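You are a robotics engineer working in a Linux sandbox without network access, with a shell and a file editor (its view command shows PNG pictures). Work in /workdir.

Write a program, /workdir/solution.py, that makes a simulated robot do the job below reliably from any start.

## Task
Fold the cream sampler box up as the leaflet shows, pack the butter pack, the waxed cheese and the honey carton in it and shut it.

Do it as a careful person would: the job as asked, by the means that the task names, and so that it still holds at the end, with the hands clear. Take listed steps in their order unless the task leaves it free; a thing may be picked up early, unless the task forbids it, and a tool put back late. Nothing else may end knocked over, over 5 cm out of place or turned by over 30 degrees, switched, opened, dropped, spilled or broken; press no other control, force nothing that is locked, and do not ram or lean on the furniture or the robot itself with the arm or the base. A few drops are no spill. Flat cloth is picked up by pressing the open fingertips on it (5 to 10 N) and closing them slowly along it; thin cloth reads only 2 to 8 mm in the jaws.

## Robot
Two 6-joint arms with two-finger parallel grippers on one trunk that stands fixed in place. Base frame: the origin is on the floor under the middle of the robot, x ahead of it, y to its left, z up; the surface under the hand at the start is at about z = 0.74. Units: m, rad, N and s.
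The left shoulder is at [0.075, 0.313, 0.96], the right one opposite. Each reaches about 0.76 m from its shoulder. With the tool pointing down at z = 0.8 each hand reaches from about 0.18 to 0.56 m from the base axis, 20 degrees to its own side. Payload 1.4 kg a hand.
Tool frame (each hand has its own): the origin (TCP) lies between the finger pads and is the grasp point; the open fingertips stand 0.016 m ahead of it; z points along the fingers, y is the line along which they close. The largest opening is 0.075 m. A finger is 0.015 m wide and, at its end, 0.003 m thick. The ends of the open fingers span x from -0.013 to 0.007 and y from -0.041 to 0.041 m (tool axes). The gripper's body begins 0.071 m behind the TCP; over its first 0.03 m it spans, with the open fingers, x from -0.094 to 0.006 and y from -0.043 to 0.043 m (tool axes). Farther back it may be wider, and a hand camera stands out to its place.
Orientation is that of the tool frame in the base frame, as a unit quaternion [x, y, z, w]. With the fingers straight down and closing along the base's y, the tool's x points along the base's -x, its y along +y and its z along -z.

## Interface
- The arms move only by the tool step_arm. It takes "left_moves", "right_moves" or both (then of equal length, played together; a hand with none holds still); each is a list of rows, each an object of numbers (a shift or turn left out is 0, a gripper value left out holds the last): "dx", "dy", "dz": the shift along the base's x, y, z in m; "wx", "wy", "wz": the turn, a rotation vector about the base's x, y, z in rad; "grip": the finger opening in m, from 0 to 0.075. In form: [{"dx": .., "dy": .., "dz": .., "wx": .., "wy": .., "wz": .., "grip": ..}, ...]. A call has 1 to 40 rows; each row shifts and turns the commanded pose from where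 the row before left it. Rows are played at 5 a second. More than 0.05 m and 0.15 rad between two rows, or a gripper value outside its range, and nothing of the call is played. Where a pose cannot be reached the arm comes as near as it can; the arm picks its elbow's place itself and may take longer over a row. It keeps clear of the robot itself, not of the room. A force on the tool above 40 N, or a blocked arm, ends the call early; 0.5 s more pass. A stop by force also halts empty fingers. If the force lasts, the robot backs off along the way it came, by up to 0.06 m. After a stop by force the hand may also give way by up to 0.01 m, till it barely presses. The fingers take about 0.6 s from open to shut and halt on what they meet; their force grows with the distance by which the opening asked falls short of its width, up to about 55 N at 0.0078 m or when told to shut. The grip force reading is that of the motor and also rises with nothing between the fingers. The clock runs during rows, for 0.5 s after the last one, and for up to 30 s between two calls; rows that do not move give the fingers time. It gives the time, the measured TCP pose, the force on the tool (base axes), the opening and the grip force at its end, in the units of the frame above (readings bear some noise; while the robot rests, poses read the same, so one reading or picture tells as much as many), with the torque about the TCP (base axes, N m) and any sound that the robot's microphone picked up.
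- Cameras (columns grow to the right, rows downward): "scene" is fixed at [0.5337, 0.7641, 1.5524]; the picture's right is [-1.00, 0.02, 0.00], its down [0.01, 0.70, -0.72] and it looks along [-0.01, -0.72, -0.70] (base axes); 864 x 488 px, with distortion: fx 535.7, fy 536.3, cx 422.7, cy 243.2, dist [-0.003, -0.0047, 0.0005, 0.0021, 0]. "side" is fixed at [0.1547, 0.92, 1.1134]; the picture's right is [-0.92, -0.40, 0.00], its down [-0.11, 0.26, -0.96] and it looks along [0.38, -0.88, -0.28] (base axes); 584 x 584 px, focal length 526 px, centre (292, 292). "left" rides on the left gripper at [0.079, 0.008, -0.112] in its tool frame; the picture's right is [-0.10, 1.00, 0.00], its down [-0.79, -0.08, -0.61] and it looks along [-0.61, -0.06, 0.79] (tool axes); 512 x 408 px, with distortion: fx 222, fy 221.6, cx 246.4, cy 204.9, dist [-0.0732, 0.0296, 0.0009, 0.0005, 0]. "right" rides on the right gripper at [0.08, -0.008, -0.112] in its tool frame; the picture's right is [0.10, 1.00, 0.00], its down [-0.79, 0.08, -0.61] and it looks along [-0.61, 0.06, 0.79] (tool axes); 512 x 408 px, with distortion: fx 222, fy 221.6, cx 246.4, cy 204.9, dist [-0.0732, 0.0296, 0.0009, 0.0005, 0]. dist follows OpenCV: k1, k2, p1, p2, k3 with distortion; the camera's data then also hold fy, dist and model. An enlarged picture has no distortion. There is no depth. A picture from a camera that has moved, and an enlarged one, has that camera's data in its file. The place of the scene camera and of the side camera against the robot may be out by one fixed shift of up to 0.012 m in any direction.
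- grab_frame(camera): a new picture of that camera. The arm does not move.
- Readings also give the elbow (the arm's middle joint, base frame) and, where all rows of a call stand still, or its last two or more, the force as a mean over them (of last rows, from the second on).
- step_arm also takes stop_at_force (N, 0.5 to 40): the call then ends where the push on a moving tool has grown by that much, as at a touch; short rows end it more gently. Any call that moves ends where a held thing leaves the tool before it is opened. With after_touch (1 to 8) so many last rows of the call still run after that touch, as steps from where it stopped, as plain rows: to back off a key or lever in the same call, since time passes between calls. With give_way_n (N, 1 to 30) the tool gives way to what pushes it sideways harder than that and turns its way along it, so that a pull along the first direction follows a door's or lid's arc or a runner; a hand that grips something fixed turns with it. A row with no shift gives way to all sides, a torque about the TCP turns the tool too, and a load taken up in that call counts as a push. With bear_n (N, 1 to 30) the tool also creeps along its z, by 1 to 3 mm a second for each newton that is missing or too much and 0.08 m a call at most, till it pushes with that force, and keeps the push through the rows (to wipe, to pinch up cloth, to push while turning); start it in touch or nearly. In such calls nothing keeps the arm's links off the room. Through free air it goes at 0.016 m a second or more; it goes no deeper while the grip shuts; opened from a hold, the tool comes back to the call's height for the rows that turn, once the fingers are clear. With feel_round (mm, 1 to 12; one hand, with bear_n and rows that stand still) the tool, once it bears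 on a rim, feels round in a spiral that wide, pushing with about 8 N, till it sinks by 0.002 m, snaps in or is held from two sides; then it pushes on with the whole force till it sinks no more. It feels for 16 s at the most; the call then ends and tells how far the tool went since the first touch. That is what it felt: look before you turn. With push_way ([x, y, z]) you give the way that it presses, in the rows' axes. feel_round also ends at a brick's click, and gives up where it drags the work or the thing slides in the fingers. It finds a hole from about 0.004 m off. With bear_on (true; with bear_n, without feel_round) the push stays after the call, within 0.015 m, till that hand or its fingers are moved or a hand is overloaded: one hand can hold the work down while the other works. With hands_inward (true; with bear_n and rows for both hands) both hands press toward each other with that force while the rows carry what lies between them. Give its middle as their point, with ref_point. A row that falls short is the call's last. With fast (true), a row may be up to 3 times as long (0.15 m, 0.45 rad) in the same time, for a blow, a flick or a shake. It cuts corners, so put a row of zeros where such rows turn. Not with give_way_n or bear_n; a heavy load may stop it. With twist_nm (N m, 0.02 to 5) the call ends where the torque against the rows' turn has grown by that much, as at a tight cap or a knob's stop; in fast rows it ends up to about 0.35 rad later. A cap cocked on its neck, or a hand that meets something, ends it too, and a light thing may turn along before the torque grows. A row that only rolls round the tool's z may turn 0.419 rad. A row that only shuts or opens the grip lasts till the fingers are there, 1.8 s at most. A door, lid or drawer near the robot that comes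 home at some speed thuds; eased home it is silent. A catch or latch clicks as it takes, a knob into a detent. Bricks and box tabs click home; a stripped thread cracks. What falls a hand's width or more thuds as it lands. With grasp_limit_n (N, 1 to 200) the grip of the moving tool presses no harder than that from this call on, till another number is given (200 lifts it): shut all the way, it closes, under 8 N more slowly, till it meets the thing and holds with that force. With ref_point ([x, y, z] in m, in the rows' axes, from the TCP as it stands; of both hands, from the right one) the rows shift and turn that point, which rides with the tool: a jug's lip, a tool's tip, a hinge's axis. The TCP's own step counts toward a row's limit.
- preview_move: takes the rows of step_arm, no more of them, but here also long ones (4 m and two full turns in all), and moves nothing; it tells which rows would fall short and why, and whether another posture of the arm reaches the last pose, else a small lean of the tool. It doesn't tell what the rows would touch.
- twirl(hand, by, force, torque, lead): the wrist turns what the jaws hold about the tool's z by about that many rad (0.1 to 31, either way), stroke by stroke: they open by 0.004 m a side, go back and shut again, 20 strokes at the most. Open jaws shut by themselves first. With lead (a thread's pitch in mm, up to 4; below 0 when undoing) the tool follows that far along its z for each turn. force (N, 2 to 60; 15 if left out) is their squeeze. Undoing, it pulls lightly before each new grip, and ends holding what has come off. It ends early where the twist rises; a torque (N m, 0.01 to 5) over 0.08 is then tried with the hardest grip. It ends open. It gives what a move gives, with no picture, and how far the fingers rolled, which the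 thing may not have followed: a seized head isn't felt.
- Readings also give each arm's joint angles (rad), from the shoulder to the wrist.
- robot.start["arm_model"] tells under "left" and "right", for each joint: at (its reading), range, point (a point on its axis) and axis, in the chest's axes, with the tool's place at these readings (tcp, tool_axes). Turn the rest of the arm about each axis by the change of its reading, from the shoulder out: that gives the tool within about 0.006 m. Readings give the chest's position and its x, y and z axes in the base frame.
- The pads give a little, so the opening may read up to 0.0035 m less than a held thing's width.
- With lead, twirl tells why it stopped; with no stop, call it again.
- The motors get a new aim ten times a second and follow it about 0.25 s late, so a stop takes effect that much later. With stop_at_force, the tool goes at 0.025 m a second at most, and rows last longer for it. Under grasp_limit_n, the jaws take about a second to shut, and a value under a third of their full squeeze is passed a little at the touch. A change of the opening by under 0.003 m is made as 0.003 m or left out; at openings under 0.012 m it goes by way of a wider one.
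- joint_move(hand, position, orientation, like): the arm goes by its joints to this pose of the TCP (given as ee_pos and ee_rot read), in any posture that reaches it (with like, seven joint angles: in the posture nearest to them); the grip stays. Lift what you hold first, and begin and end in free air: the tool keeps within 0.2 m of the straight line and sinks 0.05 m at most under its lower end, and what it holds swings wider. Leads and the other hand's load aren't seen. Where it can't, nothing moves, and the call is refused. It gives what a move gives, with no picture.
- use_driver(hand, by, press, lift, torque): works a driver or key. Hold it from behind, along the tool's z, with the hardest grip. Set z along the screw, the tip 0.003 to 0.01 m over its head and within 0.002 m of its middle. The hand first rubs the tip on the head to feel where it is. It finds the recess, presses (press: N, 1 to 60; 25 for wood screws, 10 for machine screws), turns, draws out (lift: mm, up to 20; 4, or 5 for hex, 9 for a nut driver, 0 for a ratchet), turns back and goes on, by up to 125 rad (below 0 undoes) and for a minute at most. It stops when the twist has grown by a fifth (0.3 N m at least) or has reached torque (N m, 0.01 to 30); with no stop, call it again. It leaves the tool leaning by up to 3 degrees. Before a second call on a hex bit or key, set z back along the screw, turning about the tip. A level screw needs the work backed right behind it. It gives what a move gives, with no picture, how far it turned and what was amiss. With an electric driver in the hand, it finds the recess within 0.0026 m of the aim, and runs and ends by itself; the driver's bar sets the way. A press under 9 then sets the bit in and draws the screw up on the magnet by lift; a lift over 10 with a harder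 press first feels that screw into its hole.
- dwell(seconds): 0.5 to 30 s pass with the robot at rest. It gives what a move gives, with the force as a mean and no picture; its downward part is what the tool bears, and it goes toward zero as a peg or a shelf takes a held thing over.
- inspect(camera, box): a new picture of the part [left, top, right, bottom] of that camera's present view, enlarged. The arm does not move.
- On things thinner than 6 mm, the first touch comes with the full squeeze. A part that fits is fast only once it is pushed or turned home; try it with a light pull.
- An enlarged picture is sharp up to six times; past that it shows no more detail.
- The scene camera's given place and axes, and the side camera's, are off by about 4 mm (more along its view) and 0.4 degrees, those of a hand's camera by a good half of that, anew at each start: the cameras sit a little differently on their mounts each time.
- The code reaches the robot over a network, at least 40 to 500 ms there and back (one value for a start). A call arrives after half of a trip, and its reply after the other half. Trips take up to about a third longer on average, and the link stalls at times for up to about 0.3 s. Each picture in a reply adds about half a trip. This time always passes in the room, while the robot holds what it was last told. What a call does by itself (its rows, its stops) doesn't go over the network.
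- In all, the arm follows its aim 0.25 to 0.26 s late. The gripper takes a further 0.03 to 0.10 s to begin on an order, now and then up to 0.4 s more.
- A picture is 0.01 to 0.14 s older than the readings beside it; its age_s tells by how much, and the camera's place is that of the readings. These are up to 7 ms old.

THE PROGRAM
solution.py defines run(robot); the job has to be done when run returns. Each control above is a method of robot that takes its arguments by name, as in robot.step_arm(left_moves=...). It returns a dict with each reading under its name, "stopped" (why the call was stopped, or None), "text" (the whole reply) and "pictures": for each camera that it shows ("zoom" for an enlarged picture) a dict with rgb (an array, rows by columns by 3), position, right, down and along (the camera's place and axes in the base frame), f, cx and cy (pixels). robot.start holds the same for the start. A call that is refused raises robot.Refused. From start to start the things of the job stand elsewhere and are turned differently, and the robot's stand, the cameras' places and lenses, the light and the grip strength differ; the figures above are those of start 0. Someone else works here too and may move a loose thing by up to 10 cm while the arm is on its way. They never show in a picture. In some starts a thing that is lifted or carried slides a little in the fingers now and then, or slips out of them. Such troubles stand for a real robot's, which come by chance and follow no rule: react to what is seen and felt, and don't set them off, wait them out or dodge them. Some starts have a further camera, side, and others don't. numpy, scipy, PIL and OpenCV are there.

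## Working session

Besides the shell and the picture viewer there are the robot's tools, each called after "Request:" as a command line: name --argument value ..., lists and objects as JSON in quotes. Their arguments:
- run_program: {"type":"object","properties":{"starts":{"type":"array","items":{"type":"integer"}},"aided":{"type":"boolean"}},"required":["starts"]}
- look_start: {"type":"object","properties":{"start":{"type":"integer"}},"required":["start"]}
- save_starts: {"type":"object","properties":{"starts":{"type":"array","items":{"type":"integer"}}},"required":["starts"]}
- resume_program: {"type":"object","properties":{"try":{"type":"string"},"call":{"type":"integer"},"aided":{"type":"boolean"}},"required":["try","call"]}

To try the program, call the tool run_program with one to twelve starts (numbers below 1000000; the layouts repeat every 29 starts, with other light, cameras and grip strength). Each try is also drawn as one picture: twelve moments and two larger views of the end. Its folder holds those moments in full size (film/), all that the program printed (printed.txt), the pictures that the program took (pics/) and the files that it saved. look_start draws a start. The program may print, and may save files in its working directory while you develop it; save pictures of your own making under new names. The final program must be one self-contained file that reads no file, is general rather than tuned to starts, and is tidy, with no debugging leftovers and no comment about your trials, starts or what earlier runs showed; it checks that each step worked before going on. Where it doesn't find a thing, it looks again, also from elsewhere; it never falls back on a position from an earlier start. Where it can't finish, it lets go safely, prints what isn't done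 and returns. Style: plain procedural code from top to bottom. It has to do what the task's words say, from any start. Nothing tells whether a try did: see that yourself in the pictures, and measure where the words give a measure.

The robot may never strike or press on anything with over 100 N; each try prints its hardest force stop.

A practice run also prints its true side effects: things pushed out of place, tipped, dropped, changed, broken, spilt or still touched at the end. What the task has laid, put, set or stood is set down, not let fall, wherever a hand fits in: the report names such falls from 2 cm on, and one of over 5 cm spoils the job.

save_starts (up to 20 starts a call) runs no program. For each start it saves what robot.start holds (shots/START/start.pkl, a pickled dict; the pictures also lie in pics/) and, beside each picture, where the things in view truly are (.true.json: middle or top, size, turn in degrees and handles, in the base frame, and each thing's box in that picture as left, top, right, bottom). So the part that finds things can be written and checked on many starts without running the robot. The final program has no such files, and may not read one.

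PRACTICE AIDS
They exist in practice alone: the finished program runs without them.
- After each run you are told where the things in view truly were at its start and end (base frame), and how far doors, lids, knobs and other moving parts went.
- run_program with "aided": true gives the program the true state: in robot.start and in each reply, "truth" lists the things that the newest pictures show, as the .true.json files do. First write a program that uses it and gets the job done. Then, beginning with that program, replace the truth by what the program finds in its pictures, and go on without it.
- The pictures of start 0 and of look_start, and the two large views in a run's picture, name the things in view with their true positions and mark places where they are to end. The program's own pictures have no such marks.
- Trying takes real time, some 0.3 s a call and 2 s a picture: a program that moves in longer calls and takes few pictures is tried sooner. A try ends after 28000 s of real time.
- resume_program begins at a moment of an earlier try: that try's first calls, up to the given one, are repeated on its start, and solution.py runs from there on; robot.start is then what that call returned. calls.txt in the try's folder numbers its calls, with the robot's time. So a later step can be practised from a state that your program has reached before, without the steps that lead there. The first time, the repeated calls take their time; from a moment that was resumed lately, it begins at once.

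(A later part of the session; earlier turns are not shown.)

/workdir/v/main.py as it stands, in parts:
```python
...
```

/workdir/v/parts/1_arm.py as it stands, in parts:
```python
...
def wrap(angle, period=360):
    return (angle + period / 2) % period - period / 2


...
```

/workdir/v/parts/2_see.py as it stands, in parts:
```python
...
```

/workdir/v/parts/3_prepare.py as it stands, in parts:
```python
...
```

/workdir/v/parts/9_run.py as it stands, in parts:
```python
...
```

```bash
    height = box_height() + 55 if height is None else height
    start = aim.tcp + aim.turn @ TIP
    start, end = np.r_[start[:2], max(start[2], height)], np.r_[goal.point[:2], max(goal.point[2], height)]
    path = [way(start, push=ZERO)]
    if np.linalg.norm(rotation_vector(goal.turn @ aim.turn.T)) > 1.7:
        middle = (start + end) / 2
        outward = middle - S.arm[hand].points[0]
        path.append(way(middle, yaw(np.degrees(np.arctan2(outward[1], outward[0]))) @ DOWN))
    move(hand, path + [way(end, goal.turn, goal.grip, finger=goal.finger), goal], step=40)


def rest_place(hand):
    return np.array([290, SIGN[hand] * 340, 230.0])


def stand_by(hand):
    if np.linalg.norm(S.aim[hand].tcp - rest_place(hand)) > 40:
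        travel(hand, way(rest_place(hand), DOWN))


def reset_arm(hand):
    """Bring a hand to its place of rest by its joints, after which it is known what it has been told."""
    angles, _ = solve_arm(hand, rest_place(hand), DOWN, np.array([0, 0.5, 1.4, 1.2, 1.57, 0]), IDEAL, TIP)
    _, _, tcp, turn = links(hand, angles)
    call('joint_move', hand=hand, position=((tcp + TABLE) / 1000).tolist(),
         orientation=Rotation.from_matrix(turn).as_quat().tolist(), like=np.insert(angles, 2, 0).tolist())
    aim_at_motors(hand, angles, width(hand))


def let_go():
    """Open both hands a little, draw them out along their fingers and bring them to rest."""
    for hand in HANDS:
        for _ in range(3):
            try:
                move(hand, [way(push=ZERO), way(grip=min(width(hand) + 14, 75))] + 2 * WAIT, grasp_limit_n=200)
                aim = S.aim[hand]
                point = aim.tcp + aim.turn @ TIP
                if point[2] < 200:
                    point = point - 45 * aim.turn[:, 2]
                    move(hand, [way(point), way(np.r_[point[:2], max(point[2], box_height() + 40)])], step=20)
                break
            except Trouble:
                continue
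    for hand in sorted(HANDS, key=lambda name: -SIGN[name] * S.aim[name].tcp[1]):
        reset_arm(hand)


E
cat > parts/2_see.py <<'E'
# ---------------------------------------------------------------- the box as a chain of panels

def band(u0, v0, u1, v1):
    return [(u0, -v0), (u1, -v1), (u1, v1), (u0, v0)]


def mirrored(outline, along, side):
    return [(along * u, side * v) for u, v in outline]


def list_panels():
    """For each panel of the blank: its parent, a point of its crease, the way into it, and its outlines."""
    wall = [(-63, 101.5), (63, 101.5), (63, 152), (-63, 152)]
    ear = [(63, 104), (121.3, 104), (121.3, 139.5), (102, 150.1), (63, 150.1)]
    wing = [(124, 97.3), (125.7, 105), (131.8, 114.1), (140.9, 122.1), (155, 131.4), (170, 139.3), (215.8, 139.3),
            (231.8, 97.3)]
    tab = [(-171.5, 39), (-174.5, 40), (-174.5, 71), (-171.5, 72)]
    panels = {'floor': (None, ZERO, U, [band(-66.5, 101.5, 66.5, 101.5)]),
              'front wall': ('floor', -66.5 * U, -U, [band(-66.5, 101.5, -117.5, 101.5)]),
              'wall top': ('front wall', -117.5 * U, -U, [band(-117.5, 98.5, -124.3, 98.5)]),
              'inner wall': ('wall top', -124.3 * U, -U, [band(-124.3, 98.5, -171.5, 95.5), tab, mirrored(tab, 1, -1)]),
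              'back wall': ('floor', 66.5 * U, U, [band(66.5, 101, 117.8, 101)]),
              'lid': ('back wall', 117.8 * U, U, [band(117.8, 97.3, 240, 97.3)]),
              'flap': ('lid', 240 * U, U, [band(240, 92, 281.5, 80)])}
    for name, side in SIGN.items():
        panels[name + ' side'] = ('floor', side * 101.5 * V, side * V, [mirrored(wall, 1, side)])
        panels[name + ' front ear'] = (name + ' side', -63 * U, -U, [mirrored(ear, -1, side)])
        panels[name + ' back ear'] = (name + ' side', 63 * U, U, [mirrored(ear, 1, side)])
        panels[name + ' wing'] = ('lid', side * 97.3 * V, side * V, [mirrored(wing, 1, side)])
    return panels


def list_rim():
    """Points along all outlines in the middle of the card, with their outward directions, panels and outlines."""
    rim = []
    outlines = [(number, np.c_[outline, np.full(len(outline), 1.5)])
                for number, panel in enumerate(PANELS.values()) for outline in panel[3]]
    for piece, (number, corners) in enumerate(outlines):
        for first, second in zip(corners, np.roll(corners, -1, 0)):
            length = np.linalg.norm(second - first)
            outward = np.cross(second - first, UP) / length
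            outward *= np.sign(outward @ (first - corners.mean(0)))
            count = max(int(length / 4), 1)
            rim += [(first + (second - first) * (i + 0.5) / count, outward, number, piece) for i in range(count)]
    points, outward, panel, piece = map(np.array, zip(*rim))
    return Record(points=points, outward=outward, panel=panel, piece=piece, outlines=outlines)


PANELS = list_panels()
CREASES = list(PANELS)[1:]
RIM = list_rim()


def place_panels(box, creases):
    """Turn and shift of each panel in the room; and for each crease a point, its axis and the panels it carries."""
    turns, shifts, hinges = {'floor': yaw(box[2])}, {'floor': np.r_[box[:2], 0]}, {}
    for number, name in enumerate(CREASES, 1):
        parent, point, inward, _ = PANELS[name]
        point, axis = point + 1.5 * UP, np.cross(inward, UP)
        fold = rotation(axis * np.radians(creases[name]))
        turns[name] = turns[parent] @ fold
        shifts[name] = shifts[parent] + turns[parent] @ (point - fold @ point)
        hinges[name] = (turns[parent] @ point + shifts[parent], turns[parent] @ axis, [])
        while name != 'floor':
            hinges[name][2].append(number)
            name = PANELS[name][0]
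    return np.array(list(turns.values())), np.array(list(shifts.values())), hinges


def panel_corners(box, creases):
    turns, shifts, _ = place_panels(box, creases)
    return [corners @ turns[number].T + shifts[number] for number, corners in RIM.outlines]


def box_height():
    return max(40, np.vstack(panel_corners(S.box, S.creases))[:, 2].max())


# ---------------------------------------------------------------- pictures of the hand cameras

CELL = 3
PLAN_ORIGIN = np.array([0, -630])
PLAN = np.dstack([*np.meshgrid(np.arange(0, 930, CELL), np.arange(-630, 630, CELL)), np.zeros((420, 310))])


def picture(hand):
    """A picture without distortion, its colours scaled by those of the red table, and how the camera sits."""
    shot = call('grab_frame', camera=hand)['pictures'][hand]
    lens = np.array([[shot['f'], 0, shot['cx']], [0, shot.get('fy', shot['f']), shot['cy']], [0, 0, 1]])
    even = np.array([[shot['f'], 0, shot['cx']], [0, shot['f'], shot['cy']], [0, 0, 1]])
    image = cv2.undistort(shot['rgb'], lens, np.array(shot.get('dist', np.zeros(5)), float), None, even)
    red, green, blue = cv2.split(cv2.GaussianBlur(image.astype(np.float32), (0, 0), 0.8) + 1)
    warm, pale = green / red, blue / green
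    reddish = (warm > 0.42) & (warm < 0.68) & (pale > 0.74) & (red > 35)
    if reddish.sum() > 5000:
        S.tint[hand] = (0.56 / np.median(warm[reddish]), 0.875 / np.median(pale[reddish]), np.median(red[reddish]))
    warm, pale, bright = warm * S.tint[hand][0], pale * S.tint[hand][1], red / S.tint[hand][2]
    tcp, turn = read_pose(hand)
    axes = Rotation.from_matrix(np.c_[shot['right'], shot['down'], shot['along']]).as_matrix()
    view = Record(hand=hand, angles=motor_angles(hand), focal=shot['f'], centre=even[:2, 2],
                  mount=(turn.T @ (np.array(shot['position']) * 1000 - TABLE - tcp), turn.T @ axes),
                  green=cv2.GaussianBlur(image[..., 1].astype(np.float32), (0, 0), 0.6),
                  warm=warm, pale=pale, bright=bright,
                  table=(warm > 0.42) & (warm < 0.66) & (pale > 0.76) & (bright > 0.25),
                  card=(warm > 0.76) & (pale > 0.68) & (bright > 0.85))
    view.eye, view.axes = camera_pose(view, S.errors[hand])
    return view


def camera_pose(view, errors):
    tcp, turn, _ = tool_pose(view.hand, view.angles, errors)
    return tcp + turn @ (view.mount[0] + errors[18:21]), turn @ rotation(errors[21:24]) @ view.mount[1]


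def look(hand, eye, target, roll=0):
    """Take a picture with the fingertips at `eye`, pointing at `target`."""
    back = eye - target
    level = np.linalg.norm(back[:2]) + 1e-6
    turn = lean(np.r_[back[:2], 0] / level, np.degrees(np.arctan2(level, back[2])), yaw(roll) @ DOWN)
    travel(hand, way(eye, turn, 0))
    move(hand, 2 * WAIT)
    return picture(hand)


def project(view, points):
    local = (points - view.eye) @ view.axes
    return view.focal * local[..., :2] / np.maximum(local[..., 2:], 5) + view.centre


def on_level(view, pixels, height=0):
    rays = np.c_[(pixels - view.centre) / view.focal, np.ones(len(pixels))] @ view.axes.T
    return view.eye + rays * (height - view.eye[2]) / np.minimum(rays[:, 2:], -1e-3)


def sample(image, pixels):
    pixels = pixels.astype(np.float32)
    return cv2.remap(image.astype(np.float32), pixels[..., 0], pixels[..., 1], cv2.INTER_LINEAR)


def evidence(view):
    """1 where card is seen against the table, -1 where the table itself is seen, and 0 elsewhere."""
    table = cv2.morphologyEx(view.table.astype(np.uint8), cv2.MORPH_OPEN, np.ones((5, 5)))
    inside = np.zeros_like(table)
    if table.any():
        cv2.fillConvexPoly(inside, cv2.convexHull(cv2.findNonZero(table)), 1)
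    ahead = on_level(view, np.indices(table.shape)[::-1].reshape(2, -1).T)[:, 0].reshape(table.shape)
    return (view.card & (inside > 0) & (ahead > S.near) & (ahead < S.far)).astype(np.float32) - view.table


def shadow(eye, box, creases):
    """The part of the plan of the table that the box hides from a camera."""
    hidden = np.zeros(PLAN.shape[:2], np.uint8)
    for corners in panel_corners(box, creases):
        spots = eye[:2] + (corners[:, :2] - eye[:2]) * eye[2] / np.maximum(eye[2] - corners[:, 2:], 20)
        cv2.fillConvexPoly(hidden, np.int32((spots - PLAN_ORIGIN) / CELL * 8), 1, shift=3)
    return hidden


def match_outline(view, plan, headings, scope):
    """For each heading, the place within `scope` of the last one where the box's outline fits best; best first."""
    matches, border = [], scope // CELL
    padded = np.pad(plan, border)
    for heading in headings:
        hidden = shadow(view.eye, np.r_[S.box[:2], heading], S.creases).astype(np.float32)
        pattern = hidden - 0.9 * cv2.GaussianBlur(hidden, (0, 0), 4)
        _, score, _, place = cv2.minMaxLoc(cv2.matchTemplate(padded, pattern, cv2.TM_CCORR))
        matches.append((score, np.r_[S.box[:2] + (np.array(place) - border) * CELL, heading]))
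    return [box for _, box in sorted(matches, key=lambda match: -match[0])]


def match_creases(view, plan, loose):
    """Set each loose crease to the angle, near the expected one, that best explains what is hidden."""
    expected = dict(S.creases)
    for name in 2 * list(loose):
        S.creases[name] = max(np.r_[expected[name], 0:125:5], key=lambda angle: (
            plan[shadow(view.eye, S.box, {**S.creases, name: angle}) > 0].sum() - 0.6 * abs(angle - expected[name])))


def outline_in_picture(view, turns, shifts):
    """The rim points that stand out against the background: panels, places, pixels and outward directions."""
    turn = turns[RIM.panel]
    points = np.einsum('nij,nj->ni', turn, RIM.points) + shifts[RIM.panel]
    outward = np.einsum('nij,nj->ni', turn, RIM.outward)
    face = turn[:, :, 2] * np.sign(np.sum(turn[:, :, 2] * (view.eye - points), 1))[:, None]
    ahead = (points - view.eye) @ view.axes[:, 2] > 40
    covered = np.zeros(view.green.shape, np.uint8)
    faces = project(view, np.array([points + 1.5 * face, points - 1.5 * face]))
    for piece in range(len(RIM.outlines)):
        corners = faces[:, ahead & (RIM.piece == piece)].reshape(-1, 2)
        if len(corners) > 4:
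            cv2.fillConvexPoly(covered, cv2.convexHull(np.int32(corners * 8)), 1, shift=3)
    outer = face * np.where(np.sum(outward * (view.eye - points), 1) > 0, -1, 1)[:, None]
    points = points + 1.5 * outer
    pixels = project(view, points)
    along = project(view, points + np.cross(outward, face)) - pixels
    length = np.linalg.norm(along, axis=1) + 1e-9
    normal = along[:, ::-1] * [1, -1] / length[:, None]
    normal *= np.sign(np.sum(normal * (project(view, points + outward + outer) - pixels), 1))[:, None]
    free = sample(covered, np.array([pixels + 2.5 * normal, pixels + 4 * normal])).max(0) == 0
    keep = ahead & free & (pixels > 3).all(1) & (pixels < np.array(covered.shape[::-1]) - 4).all(1)
    return RIM.panel[keep], points[keep], pixels[keep], normal[keep], np.minimum(length[keep], 1)


def find_edges(view, pixels, normal, scope):
    """How far along each normal the nearest step from card to table lies, and whether there is one."""
    steps = np.arange(-scope - 3, scope + 4)
    line = pixels[:, None] + normal[:, None] * steps[:, None]
    green = sample(view.green, line)
    fall = green[:, 1:-3] - green[:, 3:-1]
    before, peak, after = fall[:, :-2], fall[:, 1:-1], fall[:, 2:]
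    edge = ((sample(view.table, line)[:, 6:] > 0.5) & (sample(view.card, line)[:, :-6] > 0.5)
            & (peak >= np.maximum(before, after)) & (peak > 12))
    offset = steps[3:-3] + 0.25 + 0.5 * (before - after) / np.minimum(before - 2 * peak + after, -1e-3)
    nearest = np.arange(len(pixels)), np.argmin(np.where(edge, abs(steps[3:-3]), 1e3), 1)
    return np.where(edge[nearest], offset[nearest], 0), edge[nearest]


def fit_outline(view, seen, box, creases, spread, scopes):
    """Fit the camera's pose, the box's place and its creases to the edges in a picture, each within its spread."""
    change, fitted = np.zeros(9 + len(CREASES)), Record(**vars(view))
    for scope in scopes:
        fitted.eye, fitted.axes = view.eye + change[:3], rotation(change[3:6]) @ view.axes
        fitted.box = box + change[6:9]
        fitted.creases = {name: creases[name] + more for name, more in zip(CREASES, change[9:])}
        turns, shifts, hinges = place_panels(fitted.box, fitted.creases)
        panel, points, pixels, normal, length = outline_in_picture(fitted, turns, shifts)
        if len(points) < 20:
            return Record(share=0, count=0)
        offset, found = find_edges(view, pixels, normal, scope)
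        depth = (points - fitted.eye) @ fitted.axes[:, 2:]
        slope = np.c_[normal * view.focal, -np.sum(normal * (pixels - view.centre), 1)] / depth @ fitted.axes.T
        hinged = [(np.r_[fitted.box[:2], 0], UP, range(len(PANELS)))] + [hinges[name] for name in CREASES]
        jacobian = np.c_[-slope, np.cross(slope, points - fitted.eye), slope[:, :2], np.radians(np.array(
            [np.cross(points - point, slope) @ axis * np.isin(panel, moved) for point, axis, moved in hinged]).T)]
        noise = max(scope / 3, 1)
        weight = found * length / (noise ** 2 + offset ** 2)
        fitted.information = jacobian.T @ (jacobian * weight[:, None])
        change = change + np.linalg.solve(fitted.information + np.diag(spread ** -2.0),
                                          jacobian.T @ (weight * offset) - change / spread ** 2)
    telling = (abs(sample(seen, np.array([pixels - 3 * normal, pixels + 3 * normal]))) > 0.5).all(0)
    fitted.count = np.sum(found & (abs(offset) < 1.5))
    fitted.share = fitted.count / max(np.sum(telling | found), 1)
    return fitted


def locate_blank(view, headings, scope):
    """The camera's pose against the flat blank, found with the arm's errors still unknown; or None."""
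    seen = evidence(view)
    spread = np.r_[[12] * 3, [0.06] * 3, [1e-4] * (3 + len(CREASES))]
    boxes = match_outline(view, sample(seen, project(view, PLAN)), headings, scope)[:5] if scope else [S.box]
    fits = [fit_outline(view, seen, box, S.creases, spread, (40, 40, 30, 30, 20, 20, 12, 12, 8, 6, 4, 3, 3, 3))
            for box in boxes]
    best = max(fits, key=lambda fit: fit.count)
    return best if best.share > 0.85 and best.count > 60 else None


def locate_box(view, loose=()):
    """Take the box's place and its creases from a picture; tell whether it was found."""
    seen = evidence(view)
    plan = sample(seen, project(view, PLAN))
    before = S.box, dict(S.creases)
    S.box = match_outline(view, plan, S.box[2] + np.arange(-36, 37, 4), 130)[0]
    match_creases(view, plan, loose)
    spread = np.r_[[0.7] * 3, [0.002] * 3, 10, 10, 4, [12 if name in loose else 0.5 + 4 * (S.creases[name] > 8)
                                                       for name in CREASES]]
    fit = fit_outline(view, seen, S.box, S.creases, spread, (12, 12, 8, 8, 6, 4, 3, 3, 3))
    found = fit.share > 0.7 and fit.count > 50
    S.box, S.creases = (fit.box, fit.creases) if found else before
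    return found


# ---------------------------------------------------------------- the things to be packed

def block(length, breadth):
    return np.array([(x * length / 2, y * breadth / 2, z) for x in (-1, 1) for y in (-1, 1) for z in (0, 32)])


WHEEL = np.array([radius * swing(U, V, angle) + z * UP for angle in range(0, 360, 15)
                  for radius, z in ((24, 0), (27.5, 8), (27.5, 24), (24, 32))])
# Shape, the width that is gripped, the turn that leaves it alike, the grip force, and the ranges of its colour.
ITEMS = {'butter pack': Record(shape=block(80, 46), width=46, period=180, force=12, warm=(0.78, 1.1), pale=0.68),
         'waxed cheese': Record(shape=WHEEL, width=55, period=15, force=12, warm=(0, 0.4), pale=9),
         'honey carton': Record(shape=block(54, 54), width=54, period=90, force=20, warm=(0.55, 0.82), pale=0.64)}


def item_corners(name, place):
    return ITEMS[name].shape @ yaw(place[2]).T + np.r_[place[:2], 0]


def item_patches(view, name):
    """Outlines, in pixels, of the patches on the table that have a thing's colour and are not too small."""
    item = ITEMS[name]
    mask = (view.warm > item.warm[0]) & (view.warm < item.warm[1]) & (view.pale < item.pale) & (view.bright > 0.4)
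    mask = cv2.morphologyEx(mask.astype(np.uint8), cv2.MORPH_CLOSE, np.ones((3, 3)))
    for contour in cv2.findContours(mask, cv2.RETR_EXTERNAL, cv2.CHAIN_APPROX_SIMPLE)[0]:
        outline = cv2.convexHull(contour)[:, 0].astype(float)
        ground = on_level(view, outline, 32)
        middle = (ground.min(0) + ground.max(0)) / 2
        if len(outline) > 4 and S.near < middle[0] < 750 and abs(middle[1]) < 620:
            if 1200 < cv2.contourArea(np.float32(ground[:, :2])) < 9000:
                yield outline, middle


def locate_item(view, name):
    """Place and heading of a thing that is wholly in view, and by how much its shape misses; or None."""
    directions = np.array([swing(U, V, angle)[:2] for angle in range(0, 360, 15)]).T
    fits = []
    for outline, middle in item_patches(view, name):
        extent = (outline @ directions).max(0) + 0.3
        scale = np.linalg.norm(middle - view.eye) / view.focal
        for heading in range(0, ITEMS[name].period, 45):
            fit = least_squares(lambda place: scale * (
                (project(view, item_corners(name, place)) @ directions).max(0) - extent), np.r_[middle[:2], heading])
            fits.append((fit.x, np.sqrt(np.mean(fit.fun ** 2))))
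    return min((fit for fit in fits if fit[1] < 2.5), key=lambda fit: fit[1], default=None)


E
cat > parts/3_prepare.py <<'E'
# ---------------------------------------------------------------- learning the arms and the table

MIDDLE = 53 * U
# Places of the left fingertips, and the hand's roll, for pictures of the flat blank; the right hand mirrors them.
FIRST_LOOKS = [((310, 80, 280), 0), ((340, 260, 210), 0), ((400, 140, 190), -75), ((310, 150, 160), 35)]
SECOND_LOOKS = [((340, -20, 90), 0), ((350, 170, 130), 0), ((330, 90, 120), -125), ((420, 130, 110), -20)]


def find_blank():
    """Look for the flat blank all over the table, with either hand."""
    for hand, eye, target in (('left', (310, 80, 280), (410, 0, 0)), ('right', (310, -80, 280), (410, 0, 0)),
                              ('left', (300, 150, 300), (480, 100, 0)), ('right', (300, -150, 300), (480, -100, 0))):
        stand_by(OTHER[hand])
        S.box = np.array([450.0, 0, 0])
        fit = locate_blank(look(hand, np.array(eye), np.array(target)), range(0, 360, 6), 330)
        if fit and fit.count > 120:
            S.box = fit.box
            return
    raise Trouble('the flat box is not to be seen')


def calibrate(rounds):
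    """Fit both arms' errors, and the blank's place in each round, to the camera poses seen; give each one's miss."""
    play_of_joints = np.diag(np.r_[[0.6] * 3, [0.002] * 3] ** -2)
    sightings = []
    for number, fits in enumerate(rounds):
        for fit in fits:
            edges = 3 * fit.information[:6, :6] + 1e-6 * np.eye(6)
            weight = np.linalg.cholesky(np.linalg.inv(np.linalg.inv(edges) + np.linalg.inv(play_of_joints))).T
            sightings.append((number, fit, weight))

    def misses(values):
        errors, boxes = dict(zip(HANDS, USUAL + values[:48].reshape(2, 24) * SPREAD)), values[48:].reshape(-1, 3)
        rows = []
        for number, fit, weight in sightings:
            eye, axes = camera_pose(fit, errors[fit.hand])
            back = yaw(fit.box[2] - boxes[number, 2])
            eye = back @ (eye - np.r_[boxes[number, :2], 0]) + np.r_[fit.box[:2], 0]
            rows.append(weight @ np.r_[eye - fit.eye, rotation_vector(back @ axes @ fit.axes.T)])
        return np.r_[values[:48], np.ravel(rows)]

    start = np.r_[np.ravel([(S.errors[hand] - USUAL) / SPREAD for hand in HANDS]),
                  np.ravel([fits[0].box for fits in rounds])]
    result = least_squares(misses, start, loss='soft_l1', f_scale=3, max_nfev=12)
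    S.errors = dict(zip(HANDS, USUAL + result.x[:48].reshape(2, 24) * SPREAD))
    S.box = result.x[-3:]
    return np.linalg.norm(result.fun[48:].reshape(-1, 6), axis=1)


def learn_arms(looks):
    """Picture the flat blank from several poses of each hand, and learn from that how the arms truly stand."""
    fits = []
    for hand, some in (('left', looks[:2]), ('right', looks), ('left', looks[2:])):
        stand_by(OTHER[hand])
        for eye, roll in some:
            target = np.clip(to_room(MIDDLE), (300, -80, 0), (450, 80, 0))
            view = look(hand, np.array(eye) * (1, SIGN[hand], 1), target, SIGN[hand] * roll)
            fit = locate_blank(view, (), 0) or locate_blank(view, S.box[2] + np.arange(-24, 25, 6), 130)
            fits += [fit] if fit else []
    if min(sum(fit.hand == hand for fit in fits) for hand in HANDS) < 3:
        raise Trouble('the flat box is not seen well enough')
    errors = S.errors
    if calibrate(S.rounds + [fits]).max() > 7:
        S.errors = errors
        raise Trouble('the pictures of the flat box do not agree')
    S.rounds.append(fits)
    for hand in HANDS:
        aim_at_motors(hand, S.aim[hand].angles, 0)


def map_table():
    """Find where the table is, how near its edge comes and where the room on it ends."""
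    views = [look_aside(hand) for hand in HANDS] + S.rounds[0]
    S.free = np.zeros(PLAN.shape[:2], np.uint8)
    for view in views:
        view.eye, view.axes = camera_pose(view, S.errors[view.hand])
        S.free |= (sample(view.table, project(view, PLAN)) > 0.9) & (np.linalg.norm(PLAN - view.eye, axis=2) < 700)
    S.free = cv2.morphologyEx(S.free, cv2.MORPH_OPEN, np.ones((5, 5)))
    ahead = PLAN[0, :, 0]
    S.near = ahead[np.argmax(S.free.sum(0) > 60)]
    for name in ITEMS:
        places = [place for place in (locate_item(view, name) for view in views) if place]
        S.items[name] = min(places, key=lambda place: place[1])[0] if places else search_item(name)
        cv2.circle(S.free, np.int32((S.items[name][:2] - PLAN_ORIGIN) / CELL), 75 // CELL, 1, -1)
    S.free |= cv2.dilate(shadow(1e5 * UP, S.box, S.creases), np.ones((9, 9)))
    blocked = (S.free[abs(PLAN[:, 0, 1]) < 250] == 0).sum(0) > 12
    S.far = ahead[np.argmax((blocked & (ahead > 550)) | (ahead > 850))]


def survey():
    find_blank()
    learn_arms(FIRST_LOOKS)
    map_table()


# ---------------------------------------------------------------- handling the things

def look_aside(hand, side=320):
    stand_by(OTHER[hand])
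    return look(hand, np.array([300, SIGN[hand] * min(side, 380), 290]), np.array([400, SIGN[hand] * side, 0]))


def search_item(name):
    """Look over the table from one place after another until a thing is found."""
    for side in (320, 150, 450, 0):
        for hand in HANDS:
            place = locate_item(look_aside(hand, side), name)
            if place:
                return place[0]
    raise Trouble(f'the {name} is not to be seen')


def hand_for(place):
    return min(HANDS, key=lambda hand: np.linalg.norm(place[:2] - S.arm[hand].points[0, :2]))


def watch_item(name):
    """Find a thing anew from just above it; give the hand that is over it."""
    for _ in range(3):
        hand, target = hand_for(S.items[name]), np.r_[S.items[name][:2], 0]
        stand_by(OTHER[hand])
        eye = np.r_[np.clip(target[0], 280, 440), SIGN[hand] * max(SIGN[hand] * target[1], 0), box_height() + 100]
        place = locate_item(look(hand, eye, target - 25 * U), name)
        moved = not place or np.linalg.norm(place[0][:2] - target[:2]) > 25
        S.items[name] = place[0] if place else search_item(name)
        if not moved:
            return hand
    raise Trouble(f'the {name} is not seen clearly')


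def grip_cost(hand, name, heading):
    """How ill a heading of the hand suits a thing: the reach it lacks, and how near a finger comes to others."""
    middle = np.r_[S.items[name][:2], 0]
    cost = out_of_reach(hand, middle + 10 * UP, yaw(heading) @ DOWN) + abs(heading) / 30
    for neighbour in ITEMS.keys() - {name}:
        outline = cv2.convexHull(np.float32(item_corners(neighbour, S.items[neighbour])[:, :2]))
        for side in (-42, 42):
            finger = middle + yaw(heading) @ (5, side, 0)
            cost += 3 * max(0, 14 + cv2.pointPolygonTest(outline, tuple(finger[:2]), True))
    return cost


def grip_headings(name):
    period = ITEMS[name].period
    return [heading for heading in wrap(S.items[name][2], period) + period * np.arange(-10, 11) if abs(heading) < 150]


def pick_up(hand, name, heading):
    """Grip a thing with the hand at a heading; give the hand's true turn."""
    item, point = ITEMS[name], np.r_[S.items[name][:2], 10]
    travel(hand, way(point + 55 * UP, yaw(heading) @ DOWN, 75))
    move(hand, [way(point)] + WAIT, step=12)
    turn = tool_pose(hand, S.aim[hand].angles, S.errors[hand])[1]
    move(hand, [way(turn=turn, grip=0)] + 5 * WAIT, grasp_limit_n=item.force)
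    if abs(width(hand) - item.width) > 6:
        raise Trouble(f'the {name} is not in the fingers')
    return turn


def put_down(hand, name):
    """Open the fingers off a thing that stands where the hand is, and rise."""
    if abs(width(hand) - ITEMS[name].width) > 6:
        raise Trouble(f'the {name} has slipped out')
    aim = S.aim[hand]
    point = aim.tcp + aim.turn @ TIP
    move(hand, [way(grip=min(width(hand) + 16, 75))] + 3 * WAIT + [way(point + 70 * UP)], step=15, grasp_limit_n=200)
    S.items[name] = np.r_[point[:2], np.degrees(np.arctan2(-aim.turn[0, 1], aim.turn[1, 1]))]


def parking_place(name, hand):
    """The nearest spot beside the work that is bare table and clear of the other things."""
    room = cv2.distanceTransform(S.free, cv2.DIST_L2, 5) * CELL
    side, ahead = SIGN[hand] * PLAN[..., 1], PLAN[..., 0]
    cost = (abs(side - (415 if hand == 'left' else 370)) + 0.1 * np.linalg.norm(PLAN[..., :2] - S.items[name][:2], axis=2)
            + 3 * np.maximum(0, 45 - room) + np.maximum(0, abs(ahead - 375) - 75))
    for neighbour in ITEMS.keys() - {name}:
        cost += 3 * np.maximum(0, 115 - np.linalg.norm(PLAN[..., :2] - S.items[neighbour][:2], axis=2))
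    return PLAN[np.unravel_index(cost.argmin(), cost.shape)]


def park(name):
    """Set a thing down beside the work, square to the table."""
    hand = watch_item(name)
    heading = min(grip_headings(name), key=lambda angle: grip_cost(hand, name, angle))
    start, end = np.r_[S.items[name][:2], 10], parking_place(name, hand) + 10 * UP
    turn = pick_up(hand, name, heading)
    line = np.linspace(start, end, 20)[:, :2]
    crowded = any(np.linalg.norm(line - S.items[other][:2], axis=1).min() < 95 for other in ITEMS.keys() - {name})
    lift = (42 if crowded else 10) * UP
    move(hand, [way(start + lift), way(end + lift, yaw(-heading) @ turn)], step=20)
    move(hand, [way(end + 8 * UP), way(end, push=-UP)] + WAIT, step=6)
    put_down(hand, name)


def in_the_way(name):
    place = S.items[name]
    hand = hand_for(place)
    return (SIGN[hand] * place[1] < (375 if hand == 'left' else 330)
            or min(out_of_reach(hand, np.r_[place[:2], 10], yaw(angle) @ DOWN) for angle in grip_headings(name)) > 2)


def clear_table():
    """Move the things out of the room that folding and turning the box takes, the outermost first."""
    for name in sorted(ITEMS, key=lambda name: -abs(S.items[name][1])):
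        if in_the_way(name):
            park(name)


# ---------------------------------------------------------------- moving the box

def watch_box(hand, loose=(), target=MIDDLE, height=250):
    """Find the box, and the angles of its loose creases, from above; failing that, from other places."""
    for hand, side, rise in ((hand, 50, 0), (OTHER[hand], 70, 30), (hand, 170, 40), (OTHER[hand], 170, 40)):
        stand_by(OTHER[hand])
        middle = to_room(target)
        eye = np.array([np.clip(middle[0] - 20, 300, 370), middle[1] + SIGN[hand] * side, height + rise])
        if locate_box(look(hand, eye, middle), loose):
            return
    raise Trouble('the box is not to be seen')


def lengthwise():
    """The box's place with the lid pointing away from the robot and the floor on the table."""
    return np.array([max(min(330, S.far - 320), S.near + 55, 275), 0, 0])


def drag_blank(shift, angle):
    """Press two fingertips on the flat blank, shift its middle and turn it about that."""
    middle, force, radius = to_room(MIDDLE), 5, 88
    pivot = to_room(np.clip(to_box(np.array([380, 0, 0]))[0], -30, 145) * U)

    def spot(hand, part):
        outward = SIGN[hand] * swing(V, -U, angle * (part - 0.5))
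        return middle + part * shift + yaw(part * angle) @ (pivot - middle) + radius * outward + 3 * UP

    def stroke(hand):
        path = []
        for part in np.linspace(0, 1, 9):
            ahead = spot(hand, part + 0.01) - spot(hand, part)
            path.append(way(spot(hand, part), push=force * (0.45 * ahead / np.linalg.norm(ahead) - UP)))
        return path + 2 * WAIT + [way(push=-force * UP), way(push=ZERO), way(spot(hand, 1) + 50 * UP)]

    for hand in sorted(HANDS, key=lambda name: S.aim[name].tcp[2], reverse=True):
        travel(hand, way(spot(hand, 0) + 15 * UP, lean(SIGN[hand] * V, 20, DOWN), 0))
    move('left', [way(spot('left', 0), push=-force * UP)], [way(spot('right', 0), push=-force * UP)], step=5)
    move('left', stroke('left'), stroke('right'), step=12)
    S.box = np.r_[(middle + shift - yaw(S.box[2] + angle) @ MIDDLE)[:2], S.box[2] + angle]


def square_blank():
    """Slide the flat blank, stroke by stroke, until it lies lengthwise before the robot."""
    for _ in range(9):
        watch_box('left')
        shift, angle = np.r_[lengthwise()[:2], 0] + MIDDLE - to_room(MIDDLE), -wrap(S.box[2])
        if np.linalg.norm(shift) < 12 and abs(angle) < 4:
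            return
        stand_by('left')
        drag_blank(shift, np.clip(angle, -65, 65) if np.linalg.norm(shift) < 70 or abs(angle) < 25 else 0)
    raise Trouble('the flat box does not come to its place')


E
cat > parts/9_run.py <<'E'
# ---------------------------------------------------------------- the job

def begin(robot):
    S.robot, S.reading, S.heard = robot, robot.start, ''
    S.arm = {hand: read_arm_model(hand) for hand in HANDS}
    S.errors = {hand: USUAL for hand in HANDS}
    S.tint = {hand: (1, 1, 120) for hand in HANDS}
    S.aim, S.items, S.rounds = {}, {}, []
    S.box, S.creases = np.array([450.0, 0, 0]), dict.fromkeys(CREASES, 0.0)
    S.near, S.far = 0, 900
    for hand in HANDS:
        aim_at_motors(hand, motor_angles(hand), width(hand))


def attempt(step, *arguments):
    """Do a step; where it goes wrong, let go and do it anew. Tell whether it was done."""
    for _ in range(4):
        try:
            step(*arguments)
            return True
        except (Trouble, S.robot.Refused) as trouble:
            print(f'{step.__name__}: {trouble}')
            let_go()
    return False


STEPS = [('finding the box and the things', survey),
         ('making room', clear_table),
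         ('laying the box square', square_blank),
         ('measuring the box', learn_arms, SECOND_LOOKS)]


def run(robot):
    begin(robot)
    let_go()
    for number, (_, *step) in enumerate(STEPS):
        if not attempt(*step):
            print('Not done:', ', '.join(name for name, *_ in STEPS[number:]))
            return
    print('The box is folded, packed and shut.')
E
cat > build.sh <<'E'
#!/bin/sh
cd /workdir/v; cat parts/[0-9]*.py > main.py; python -m pyflakes main.py 2>/dev/null; python -c "import main"
E
chmod +x build.sh; ./build.sh; wc main.py
cat > dev.py <<'E'
"""dev harness: wraps the robot, logs truth against estimates, checkpoints"""
import sys,pickle,glob,os,time,traceback,copy,numpy as np
sys.path.insert(0,'/workdir/v')
import main as M
S=M.S
np.set_printoptions(precision=1,suppress=True,linewidth=220)
SH={'right side':'Rs','left side':'Ls','right front ear':'Rfe','left front ear':'Lfe','right back ear':'Rbe','left back ear':'Lbe','front wall':'fw','wall top':'wt','inner wall':'iw','back wall':'bw','lid':'lid','right lid wing':'Rw','left lid wing':'Lw','lid flap':'fl','right wing':'Rw','left wing':'Lw','flap':'fl'}
D=M.Record(n=0,truth={},f=None,t=None,ang={},gauge=np.zeros(3),step='')
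def log(*a): print(*a,file=D.f,flush=True)
def tbox():
    t=D.truth.get('cream sampler box'); return np.array([t['centre'][0]*1000,t['centre'][1]*1000,t['yaw']+90]) if t else np.zeros(3)
def angs(a,keys=None): return ' '.join(f'{k}={v:.0f}' for k,v in a.items() if abs(v)>1.5 and (keys is None or k in keys))
class Proxy:
    def __init__(s,r): s._r=r; s.start=r.start; s.Refused=r.Refused; s.note(r.start)
    def note(s,r):
        for t in r.get('truth') or []:
            D.truth[t['name']]=t
            if 'now' in t: D.ang[SH[t['name'][18:]]]=t['now']
    def __getattr__(s,k):
        def f(**kw):
            D.n+=1
            try: r=getattr(s._r,k)(**kw)
            except s.Refused as e: log(D.n,'REFUSED',k,e); raise
            s.note(r)
            for key in r:
                if 'reach' in key or key=='heard' or (key=='stopped' and r[key]): log(' ',D.n,'*',where(),key,r[key])
            return r
        return f
def where():
    st=[f for f in traceback.extract_stack() if not f.filename.endswith('dev.py') and f.name not in('call','play','move','travel','picture','look','attempt')]
    return f'{st[-1].name}:{st[-1].lineno}'
def wrapf(name,after):
    f=getattr(M,name)
    def g(*a,**k):
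        r=f(*a,**k); after(r,*a,**k); return r
    g.__name__=name; setattr(M,name,g)
def after_move(r,hand,path,other=(),**k):
    o=f'{D.n} {where()}'
    for h in ([hand,M.OTHER[hand]] if other else [hand]):
        a=S.aim[h]; tip=M.fingertip(h); want=M.to_box(a.tcp+a.turn@M.finger_offset(a.jaw,a.grip))
        o+=f" {h[0].upper()}{tip} e{want-tip} F{M.yaw(-S.box[2])@S.reading[h+'_contact_force']} w{M.width(h):.1f}"
    b=tbox()+D.gauge; t=D.truth.get('cream sampler box',{})
    ch={k:v for k,v in D.ang.items() if abs(v-D.last.get(k,0))>1.5}; D.last.update(ch)
    print(o,'box',M.to_box(np.r_[b[:2],0])[:2],round(M.wrap(b[2]-S.box[2])),*([f"tilt{t['tilt']}"] if t.get('tilt') else []),' '.join(f'{k}={v:.0f}' for k,v in ch.items()),file=D.t,flush=True)
def after_box(r,view,loose=()):
    d=S.box-tbox()-D.gauge; d[2]=M.wrap(d[2]); est={SH[k]:v for k,v in S.creases.items()}
    log(' ',D.n,'box',view.hand[0],'ok' if r else 'FAIL',f'{D.fit.share:.2f}/{D.fit.count}',S.box,'err',d,' '.join(f'{k}={est[k]:.0f}/{D.ang.get(k,0):.0f}' for k in est if abs(est[k]-D.ang.get(k,0))>6 or k in [SH[x] for x in loose]))
def after_cal(r,rounds):
    D.gauge=S.box-tbox(); D.gauge[2]=M.wrap(D.gauge[2]); log(' ',D.n,'cal',r,'gauge',D.gauge)
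def after_item(r,name):
    t=D.truth[name]; log(' ',D.n,name[:6],S.items[name],'err',S.items[name][:2]-D.gauge[:2]-np.array(t['centre'][:2])*1000,round(M.wrap(S.items[name][2]-t.get('yaw',0),M.ITEMS[name].period)))
def items():
    b=tbox(); o=''
    for n in M.ITEMS:
        t=D.truth.get(n)
        if t: o+=f" {n[:3]}{M.yaw(-b[2])@(np.array(t['centre'])*1000-np.r_[b[:2],740])}"+(f"tilt{t['tilt']}" if t.get('tilt') else '')
    return o
def install():
    wrapf('move',after_move); wrapf('locate_box',after_box); wrapf('calibrate',after_cal); wrapf('watch_item',after_item)
    wrapf('fit_outline',lambda r,*a:setattr(D,'fit',r))
    wrapf('locate_blank',lambda r,v,*a:r or log(' ',D.n,'blank FAIL',v.hand,D.fit.share,D.fit.count))
    wrapf('map_table',lambda r:(log('  near',S.near,'far',S.far),[after_item(0,n) for n in M.ITEMS]))
    M.print=lambda *a:log(' ',D.n,'!!',*a)
def save():
    st={k:v for k,v in vars(S).items() if k not in('robot','reading')}; st['reading']={k:v for k,v in S.reading.items() if k!='pictures'}
    if len(S.rounds)>1: st['rounds']=[]
    pickle.dump((st,{k:v for k,v in vars(D).items() if k not in('f','t','fit')}),open(f'ck_{D.n}.pkl','wb'))
def run(robot,resume=None,first=0,last=99,steps=None):
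    D.f=open('log.txt','w'); D.t=open('trace.txt','w'); D.last={}; install(); px=Proxy(robot)
    try:
        if resume:
            st,d=pickle.load(open(glob.glob(f'/workdir/runs/{resume[0]}*/ck_{resume[1]}.pkl')[0],'rb')); vars(S).update(st); vars(D).update(d); S.robot=px
        else: M.begin(px); M.let_go()
        for i,(name,*step) in list(enumerate(steps or M.STEPS))[first:last+1]:
            t=time.process_time(); ok=M.attempt(*step); save()
            log(f'== {i} {name} {"ok" if ok else "FAILED"} n={D.n} t={S.reading["time"]:.0f} cpu={time.process_time()-t:.0f}',tbox(),angs(D.ang),items() if 'pack' in name or 'shut' in name else '')
            if not ok: break
    except Exception: log(traceback.format_exc()[-1500:])
E
cat > /workdir/solution.py <<'E'
import sys; sys.path.insert(0,'/workdir/v')
import dev
def run(robot): dev.run(robot)
E
cat > /workdir/v/sh.py <<'E'
"""sh.py [run number|-] : logs of all starts of a run.  sh.py RUN_startN t A B : trace lines A..B.  sh.py RUN p n n n : picture montage"""
import sys,glob,cv2,numpy as np,os
a=sys.argv[1:]; last=sorted(glob.glob('/workdir/runs/*'))[-1].split('/')[-1][:3]
key=a[0] if a and a[0]!='-' else last; key=key.replace('-',last)
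ds=sorted(glob.glob(f'/workdir/runs/{key}'+('' if 'start' in key else '*')))
if len(a)<2 or a[1]=='s':
    for d in ds:
        print('#',d.split('/')[-1]); L=open(d+'/log.txt').read().splitlines()
        if len(a)>1: L=[l for l in L if l.startswith('==') and ('FAILED' in l or l==[x for x in L if x.startswith('==')][-1]) or '!!' in l or 'FAIL' in l or ' * ' in l and 'click' not in l or 'Error' in l]
        print('\n'.join(l[:230] for l in L))
elif a[1]=='t':
    for d in ds:
        print('#',d.split('/')[-1])
        for l in open(d+'/trace.txt'):
            if (a[2].isdigit() and int(a[2])<=int(l.split()[0])<=int(a[3])) or (not a[2].isdigit() and l.split()[1].split(':')[0] in a[2:]): print(' '.join(l.split()).replace('[ ','[').replace(' ]',']'))
else:
    fs=[f for d in ds for f in sorted(glob.glob(d+'/pics/*.png')) if len(a)==2 or int(os.path.basename(f).split('_')[0]) in map(int,a[2:])]
    Hh=408 if len(fs)<=6 else 255; rows=[[]]
    for f in fs:
        im=cv2.imread(f); im=cv2.resize(im,(int(im.shape[1]*Hh/im.shape[0]),Hh),interpolation=cv2.INTER_AREA); cv2.putText(im,os.path.basename(f)[:-4],(3,15),0,.5,(0,255,0),2)
        if sum(i.shape[1] for i in rows[-1])+im.shape[1]>1600: rows.append([])
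        rows[-1].append(im)
    rows=[np.hstack(r) for r in rows]; Wd=max(r.shape[1] for r in rows)
    cv2.imwrite('/workdir/w/a.png',np.vstack([np.pad(r,((0,0),(0,Wd-r.shape[1]),(0,0))) for r in rows]))
E
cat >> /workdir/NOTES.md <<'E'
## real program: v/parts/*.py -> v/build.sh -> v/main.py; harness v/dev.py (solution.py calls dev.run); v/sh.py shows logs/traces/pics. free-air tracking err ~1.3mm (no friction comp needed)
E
```

```text
  925  5593 44587 main.py
```

```bash
cd /workdir/v; cat > off1.py <<'E'
# offline test of vision + calibration on the run 067 data
import pickle,time,numpy as np,cv2, main as M
S=M.S; np.set_printoptions(precision=1,suppress=True,linewidth=220)
class Fake:
    Refused=KeyError
    def grab_frame(s,camera): return s.next
for st in (0,1,3,8,13):
    d=pickle.load(open(f'/workdir/runs/067_start{st}/data.pkl','rb')); r=Fake(); r.start=pickle.load(open(f'/workdir/shots/{st}/start.pkl','rb')); M.begin(r)
    T={t['name']:t for x in d['D'] for t in x[3]}; tb=T['cream sampler box']; tb=np.array([tb['centre'][0]*1000,tb['centre'][1]*1000,tb['yaw']+90])
    def view(k):
        c,pic,rd,_,_=d['D'][k]; r.next={**rd,'pictures':{c:pic}}; return M.picture(c)
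    ks=[k for k,x in enumerate(d['D']) if x[0]!='scene']
    t=time.time(); f=M.locate_blank(view(ks[1]),range(0,360,6),330); print(st,'global',f and (f.box-tb,f.share.round(2),f.count),round(time.time()-t,1))
    S.box=f.box; fits=[M.locate_blank(view(k),(),0) for k in ks]; print(' ',[f and f.count for f in fits]); fits=[f for f in fits if f]
    t=time.time(); print('  cal',M.calibrate([fits]),S.box-tb,round(time.time()-t,1)); g=S.box-tb; g[2]=M.wrap(g[2])
    for h in M.HANDS: print('  ',h,((S.errors[h]-M.USUAL)/M.SPREAD))
    for n in M.ITEMS:
        o=[M.locate_item(view(k),n) for k in ks]; e=np.array([np.r_[x[0][:2]-g[:2]-np.array(T[n]['centre'][:2])*1000,M.wrap(x[0][2]-T[n].get('yaw',0),M.ITEMS[n].period),x[1]] for x in o if x])
        print('  ',n,len(e),'med',np.median(e,0),'max',abs(e).max(0))
    pickle.dump((S.errors,g,tb),open(f'cal{st}.pkl','wb'))
E
python off1.py 2>&1 | sed 's/np.int64//g; s/np.float64//g' | tail -50
```

```text
numpy/_core/fromnumeric.py:3860: RuntimeWarning: Mean of empty slice.
  return _methods._mean(a, axis=axis, dtype=dtype,
numpy/_core/_methods.py:144: RuntimeWarning: invalid value encountered in scalar divide
  ret = ret.dtype.type(ret / rcount)
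0 global (array([ 12., -19.,   1.]), (1.0), (119)) 0.8
  [(152), (119), (108), (114), (98), (87), (93), (100), (160), (127), None, (120), (101), (127), (129), (105), (156), (120), (129), (100), (157), (102), (124), (161), (142), None, (74), (129), (148), (105)]
  cal [2.2 2.5 2.8 1.  2.6 1.  2.4 2.  2.8 2.8 2.4 2.5 3.7 1.2 3.5 1.9 2.6 1.6 3.5 2.9 3.2 4.  3.3 2.4 2.3 2.  2.2 1.7] [ 11.7 -18.   -1.4] 5.2
   left [ 1.5  0.2  0.1  1.1  0.5 -1.1 -0.  -0.1 -0.   0.2  0.2  0.   2.7 -2.7 -0.1 -0.2 -0.6 -0.4  0.1 -0.  -0.5 -0.6 -0.3  0.1]
   right [-1.4  0.5  0.5 -0.1 -0.4 -0.3  0.  -0.1 -0.2  0.1 -0.3  0.   0.9 -1.9 -0.1  0.2 -1.  -0.3  0.1  0.2 -1.2  0.   0.2 -0.1]
Traceback (most recent call last):
  File "/workdir/v/off1.py", line 19, in <module>
    print('  ',n,len(e),'med',np.median(e,0),'max',abs(e).max(0))
                                                   ~~~~~~~~~~^^^
ValueError: zero-size array to reduction operation maximum which has no identity
```

```bash
cd /workdir/v; sed -i "s/result = least_squares(misses, start, loss='soft_l1', f_scale=3, max_nfev=12)/result = least_squares(misses, start, method='lm', ftol=1e-4)/" parts/3_prepare.py; ./build.sh; cat > off2.py <<'E'
import pickle,time,numpy as np,cv2, main as M
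S=M.S; np.set_printoptions(precision=2,suppress=True,linewidth=220)
class Fake:
    Refused=KeyError
    def grab_frame(s,camera): return s.next
ims=[]
for st,ks in ((0,(1,4)),(1,(1,16)),(3,(4,16)),(8,(14,17)),(13,(1,16))):
    d=pickle.load(open(f'/workdir/runs/067_start{st}/data.pkl','rb')); r=Fake(); r.start=pickle.load(open(f'/workdir/shots/{st}/start.pkl','rb')); M.begin(r)
    for k in ks:
        c,pic,rd,_,_=d['D'][k]; r.next={**rd,'pictures':{c:pic}}; v=M.picture(c)
        o=np.zeros((*v.warm.shape,3),np.uint8); o[v.table]=(0,0,110); o[v.card]=(160,160,160)
        for n,col in zip(M.ITEMS,((0,255,255),(255,0,255),(0,140,255))):
            it=M.ITEMS[n]; o[(v.warm>it.warm[0])&(v.warm<it.warm[1])&(v.pale<it.pale)&(v.bright>.4)]=col
        ims.append(np.vstack([cv2.resize(pic['rgb'][...,::-1],(320,255)),cv2.resize(o,(320,255))]))
cv2.imwrite('/workdir/w/a.png',np.vstack([np.hstack(ims[0::2]),np.hstack(ims[1::2])]))
E
python off2.py
```

```text
(no output)
```

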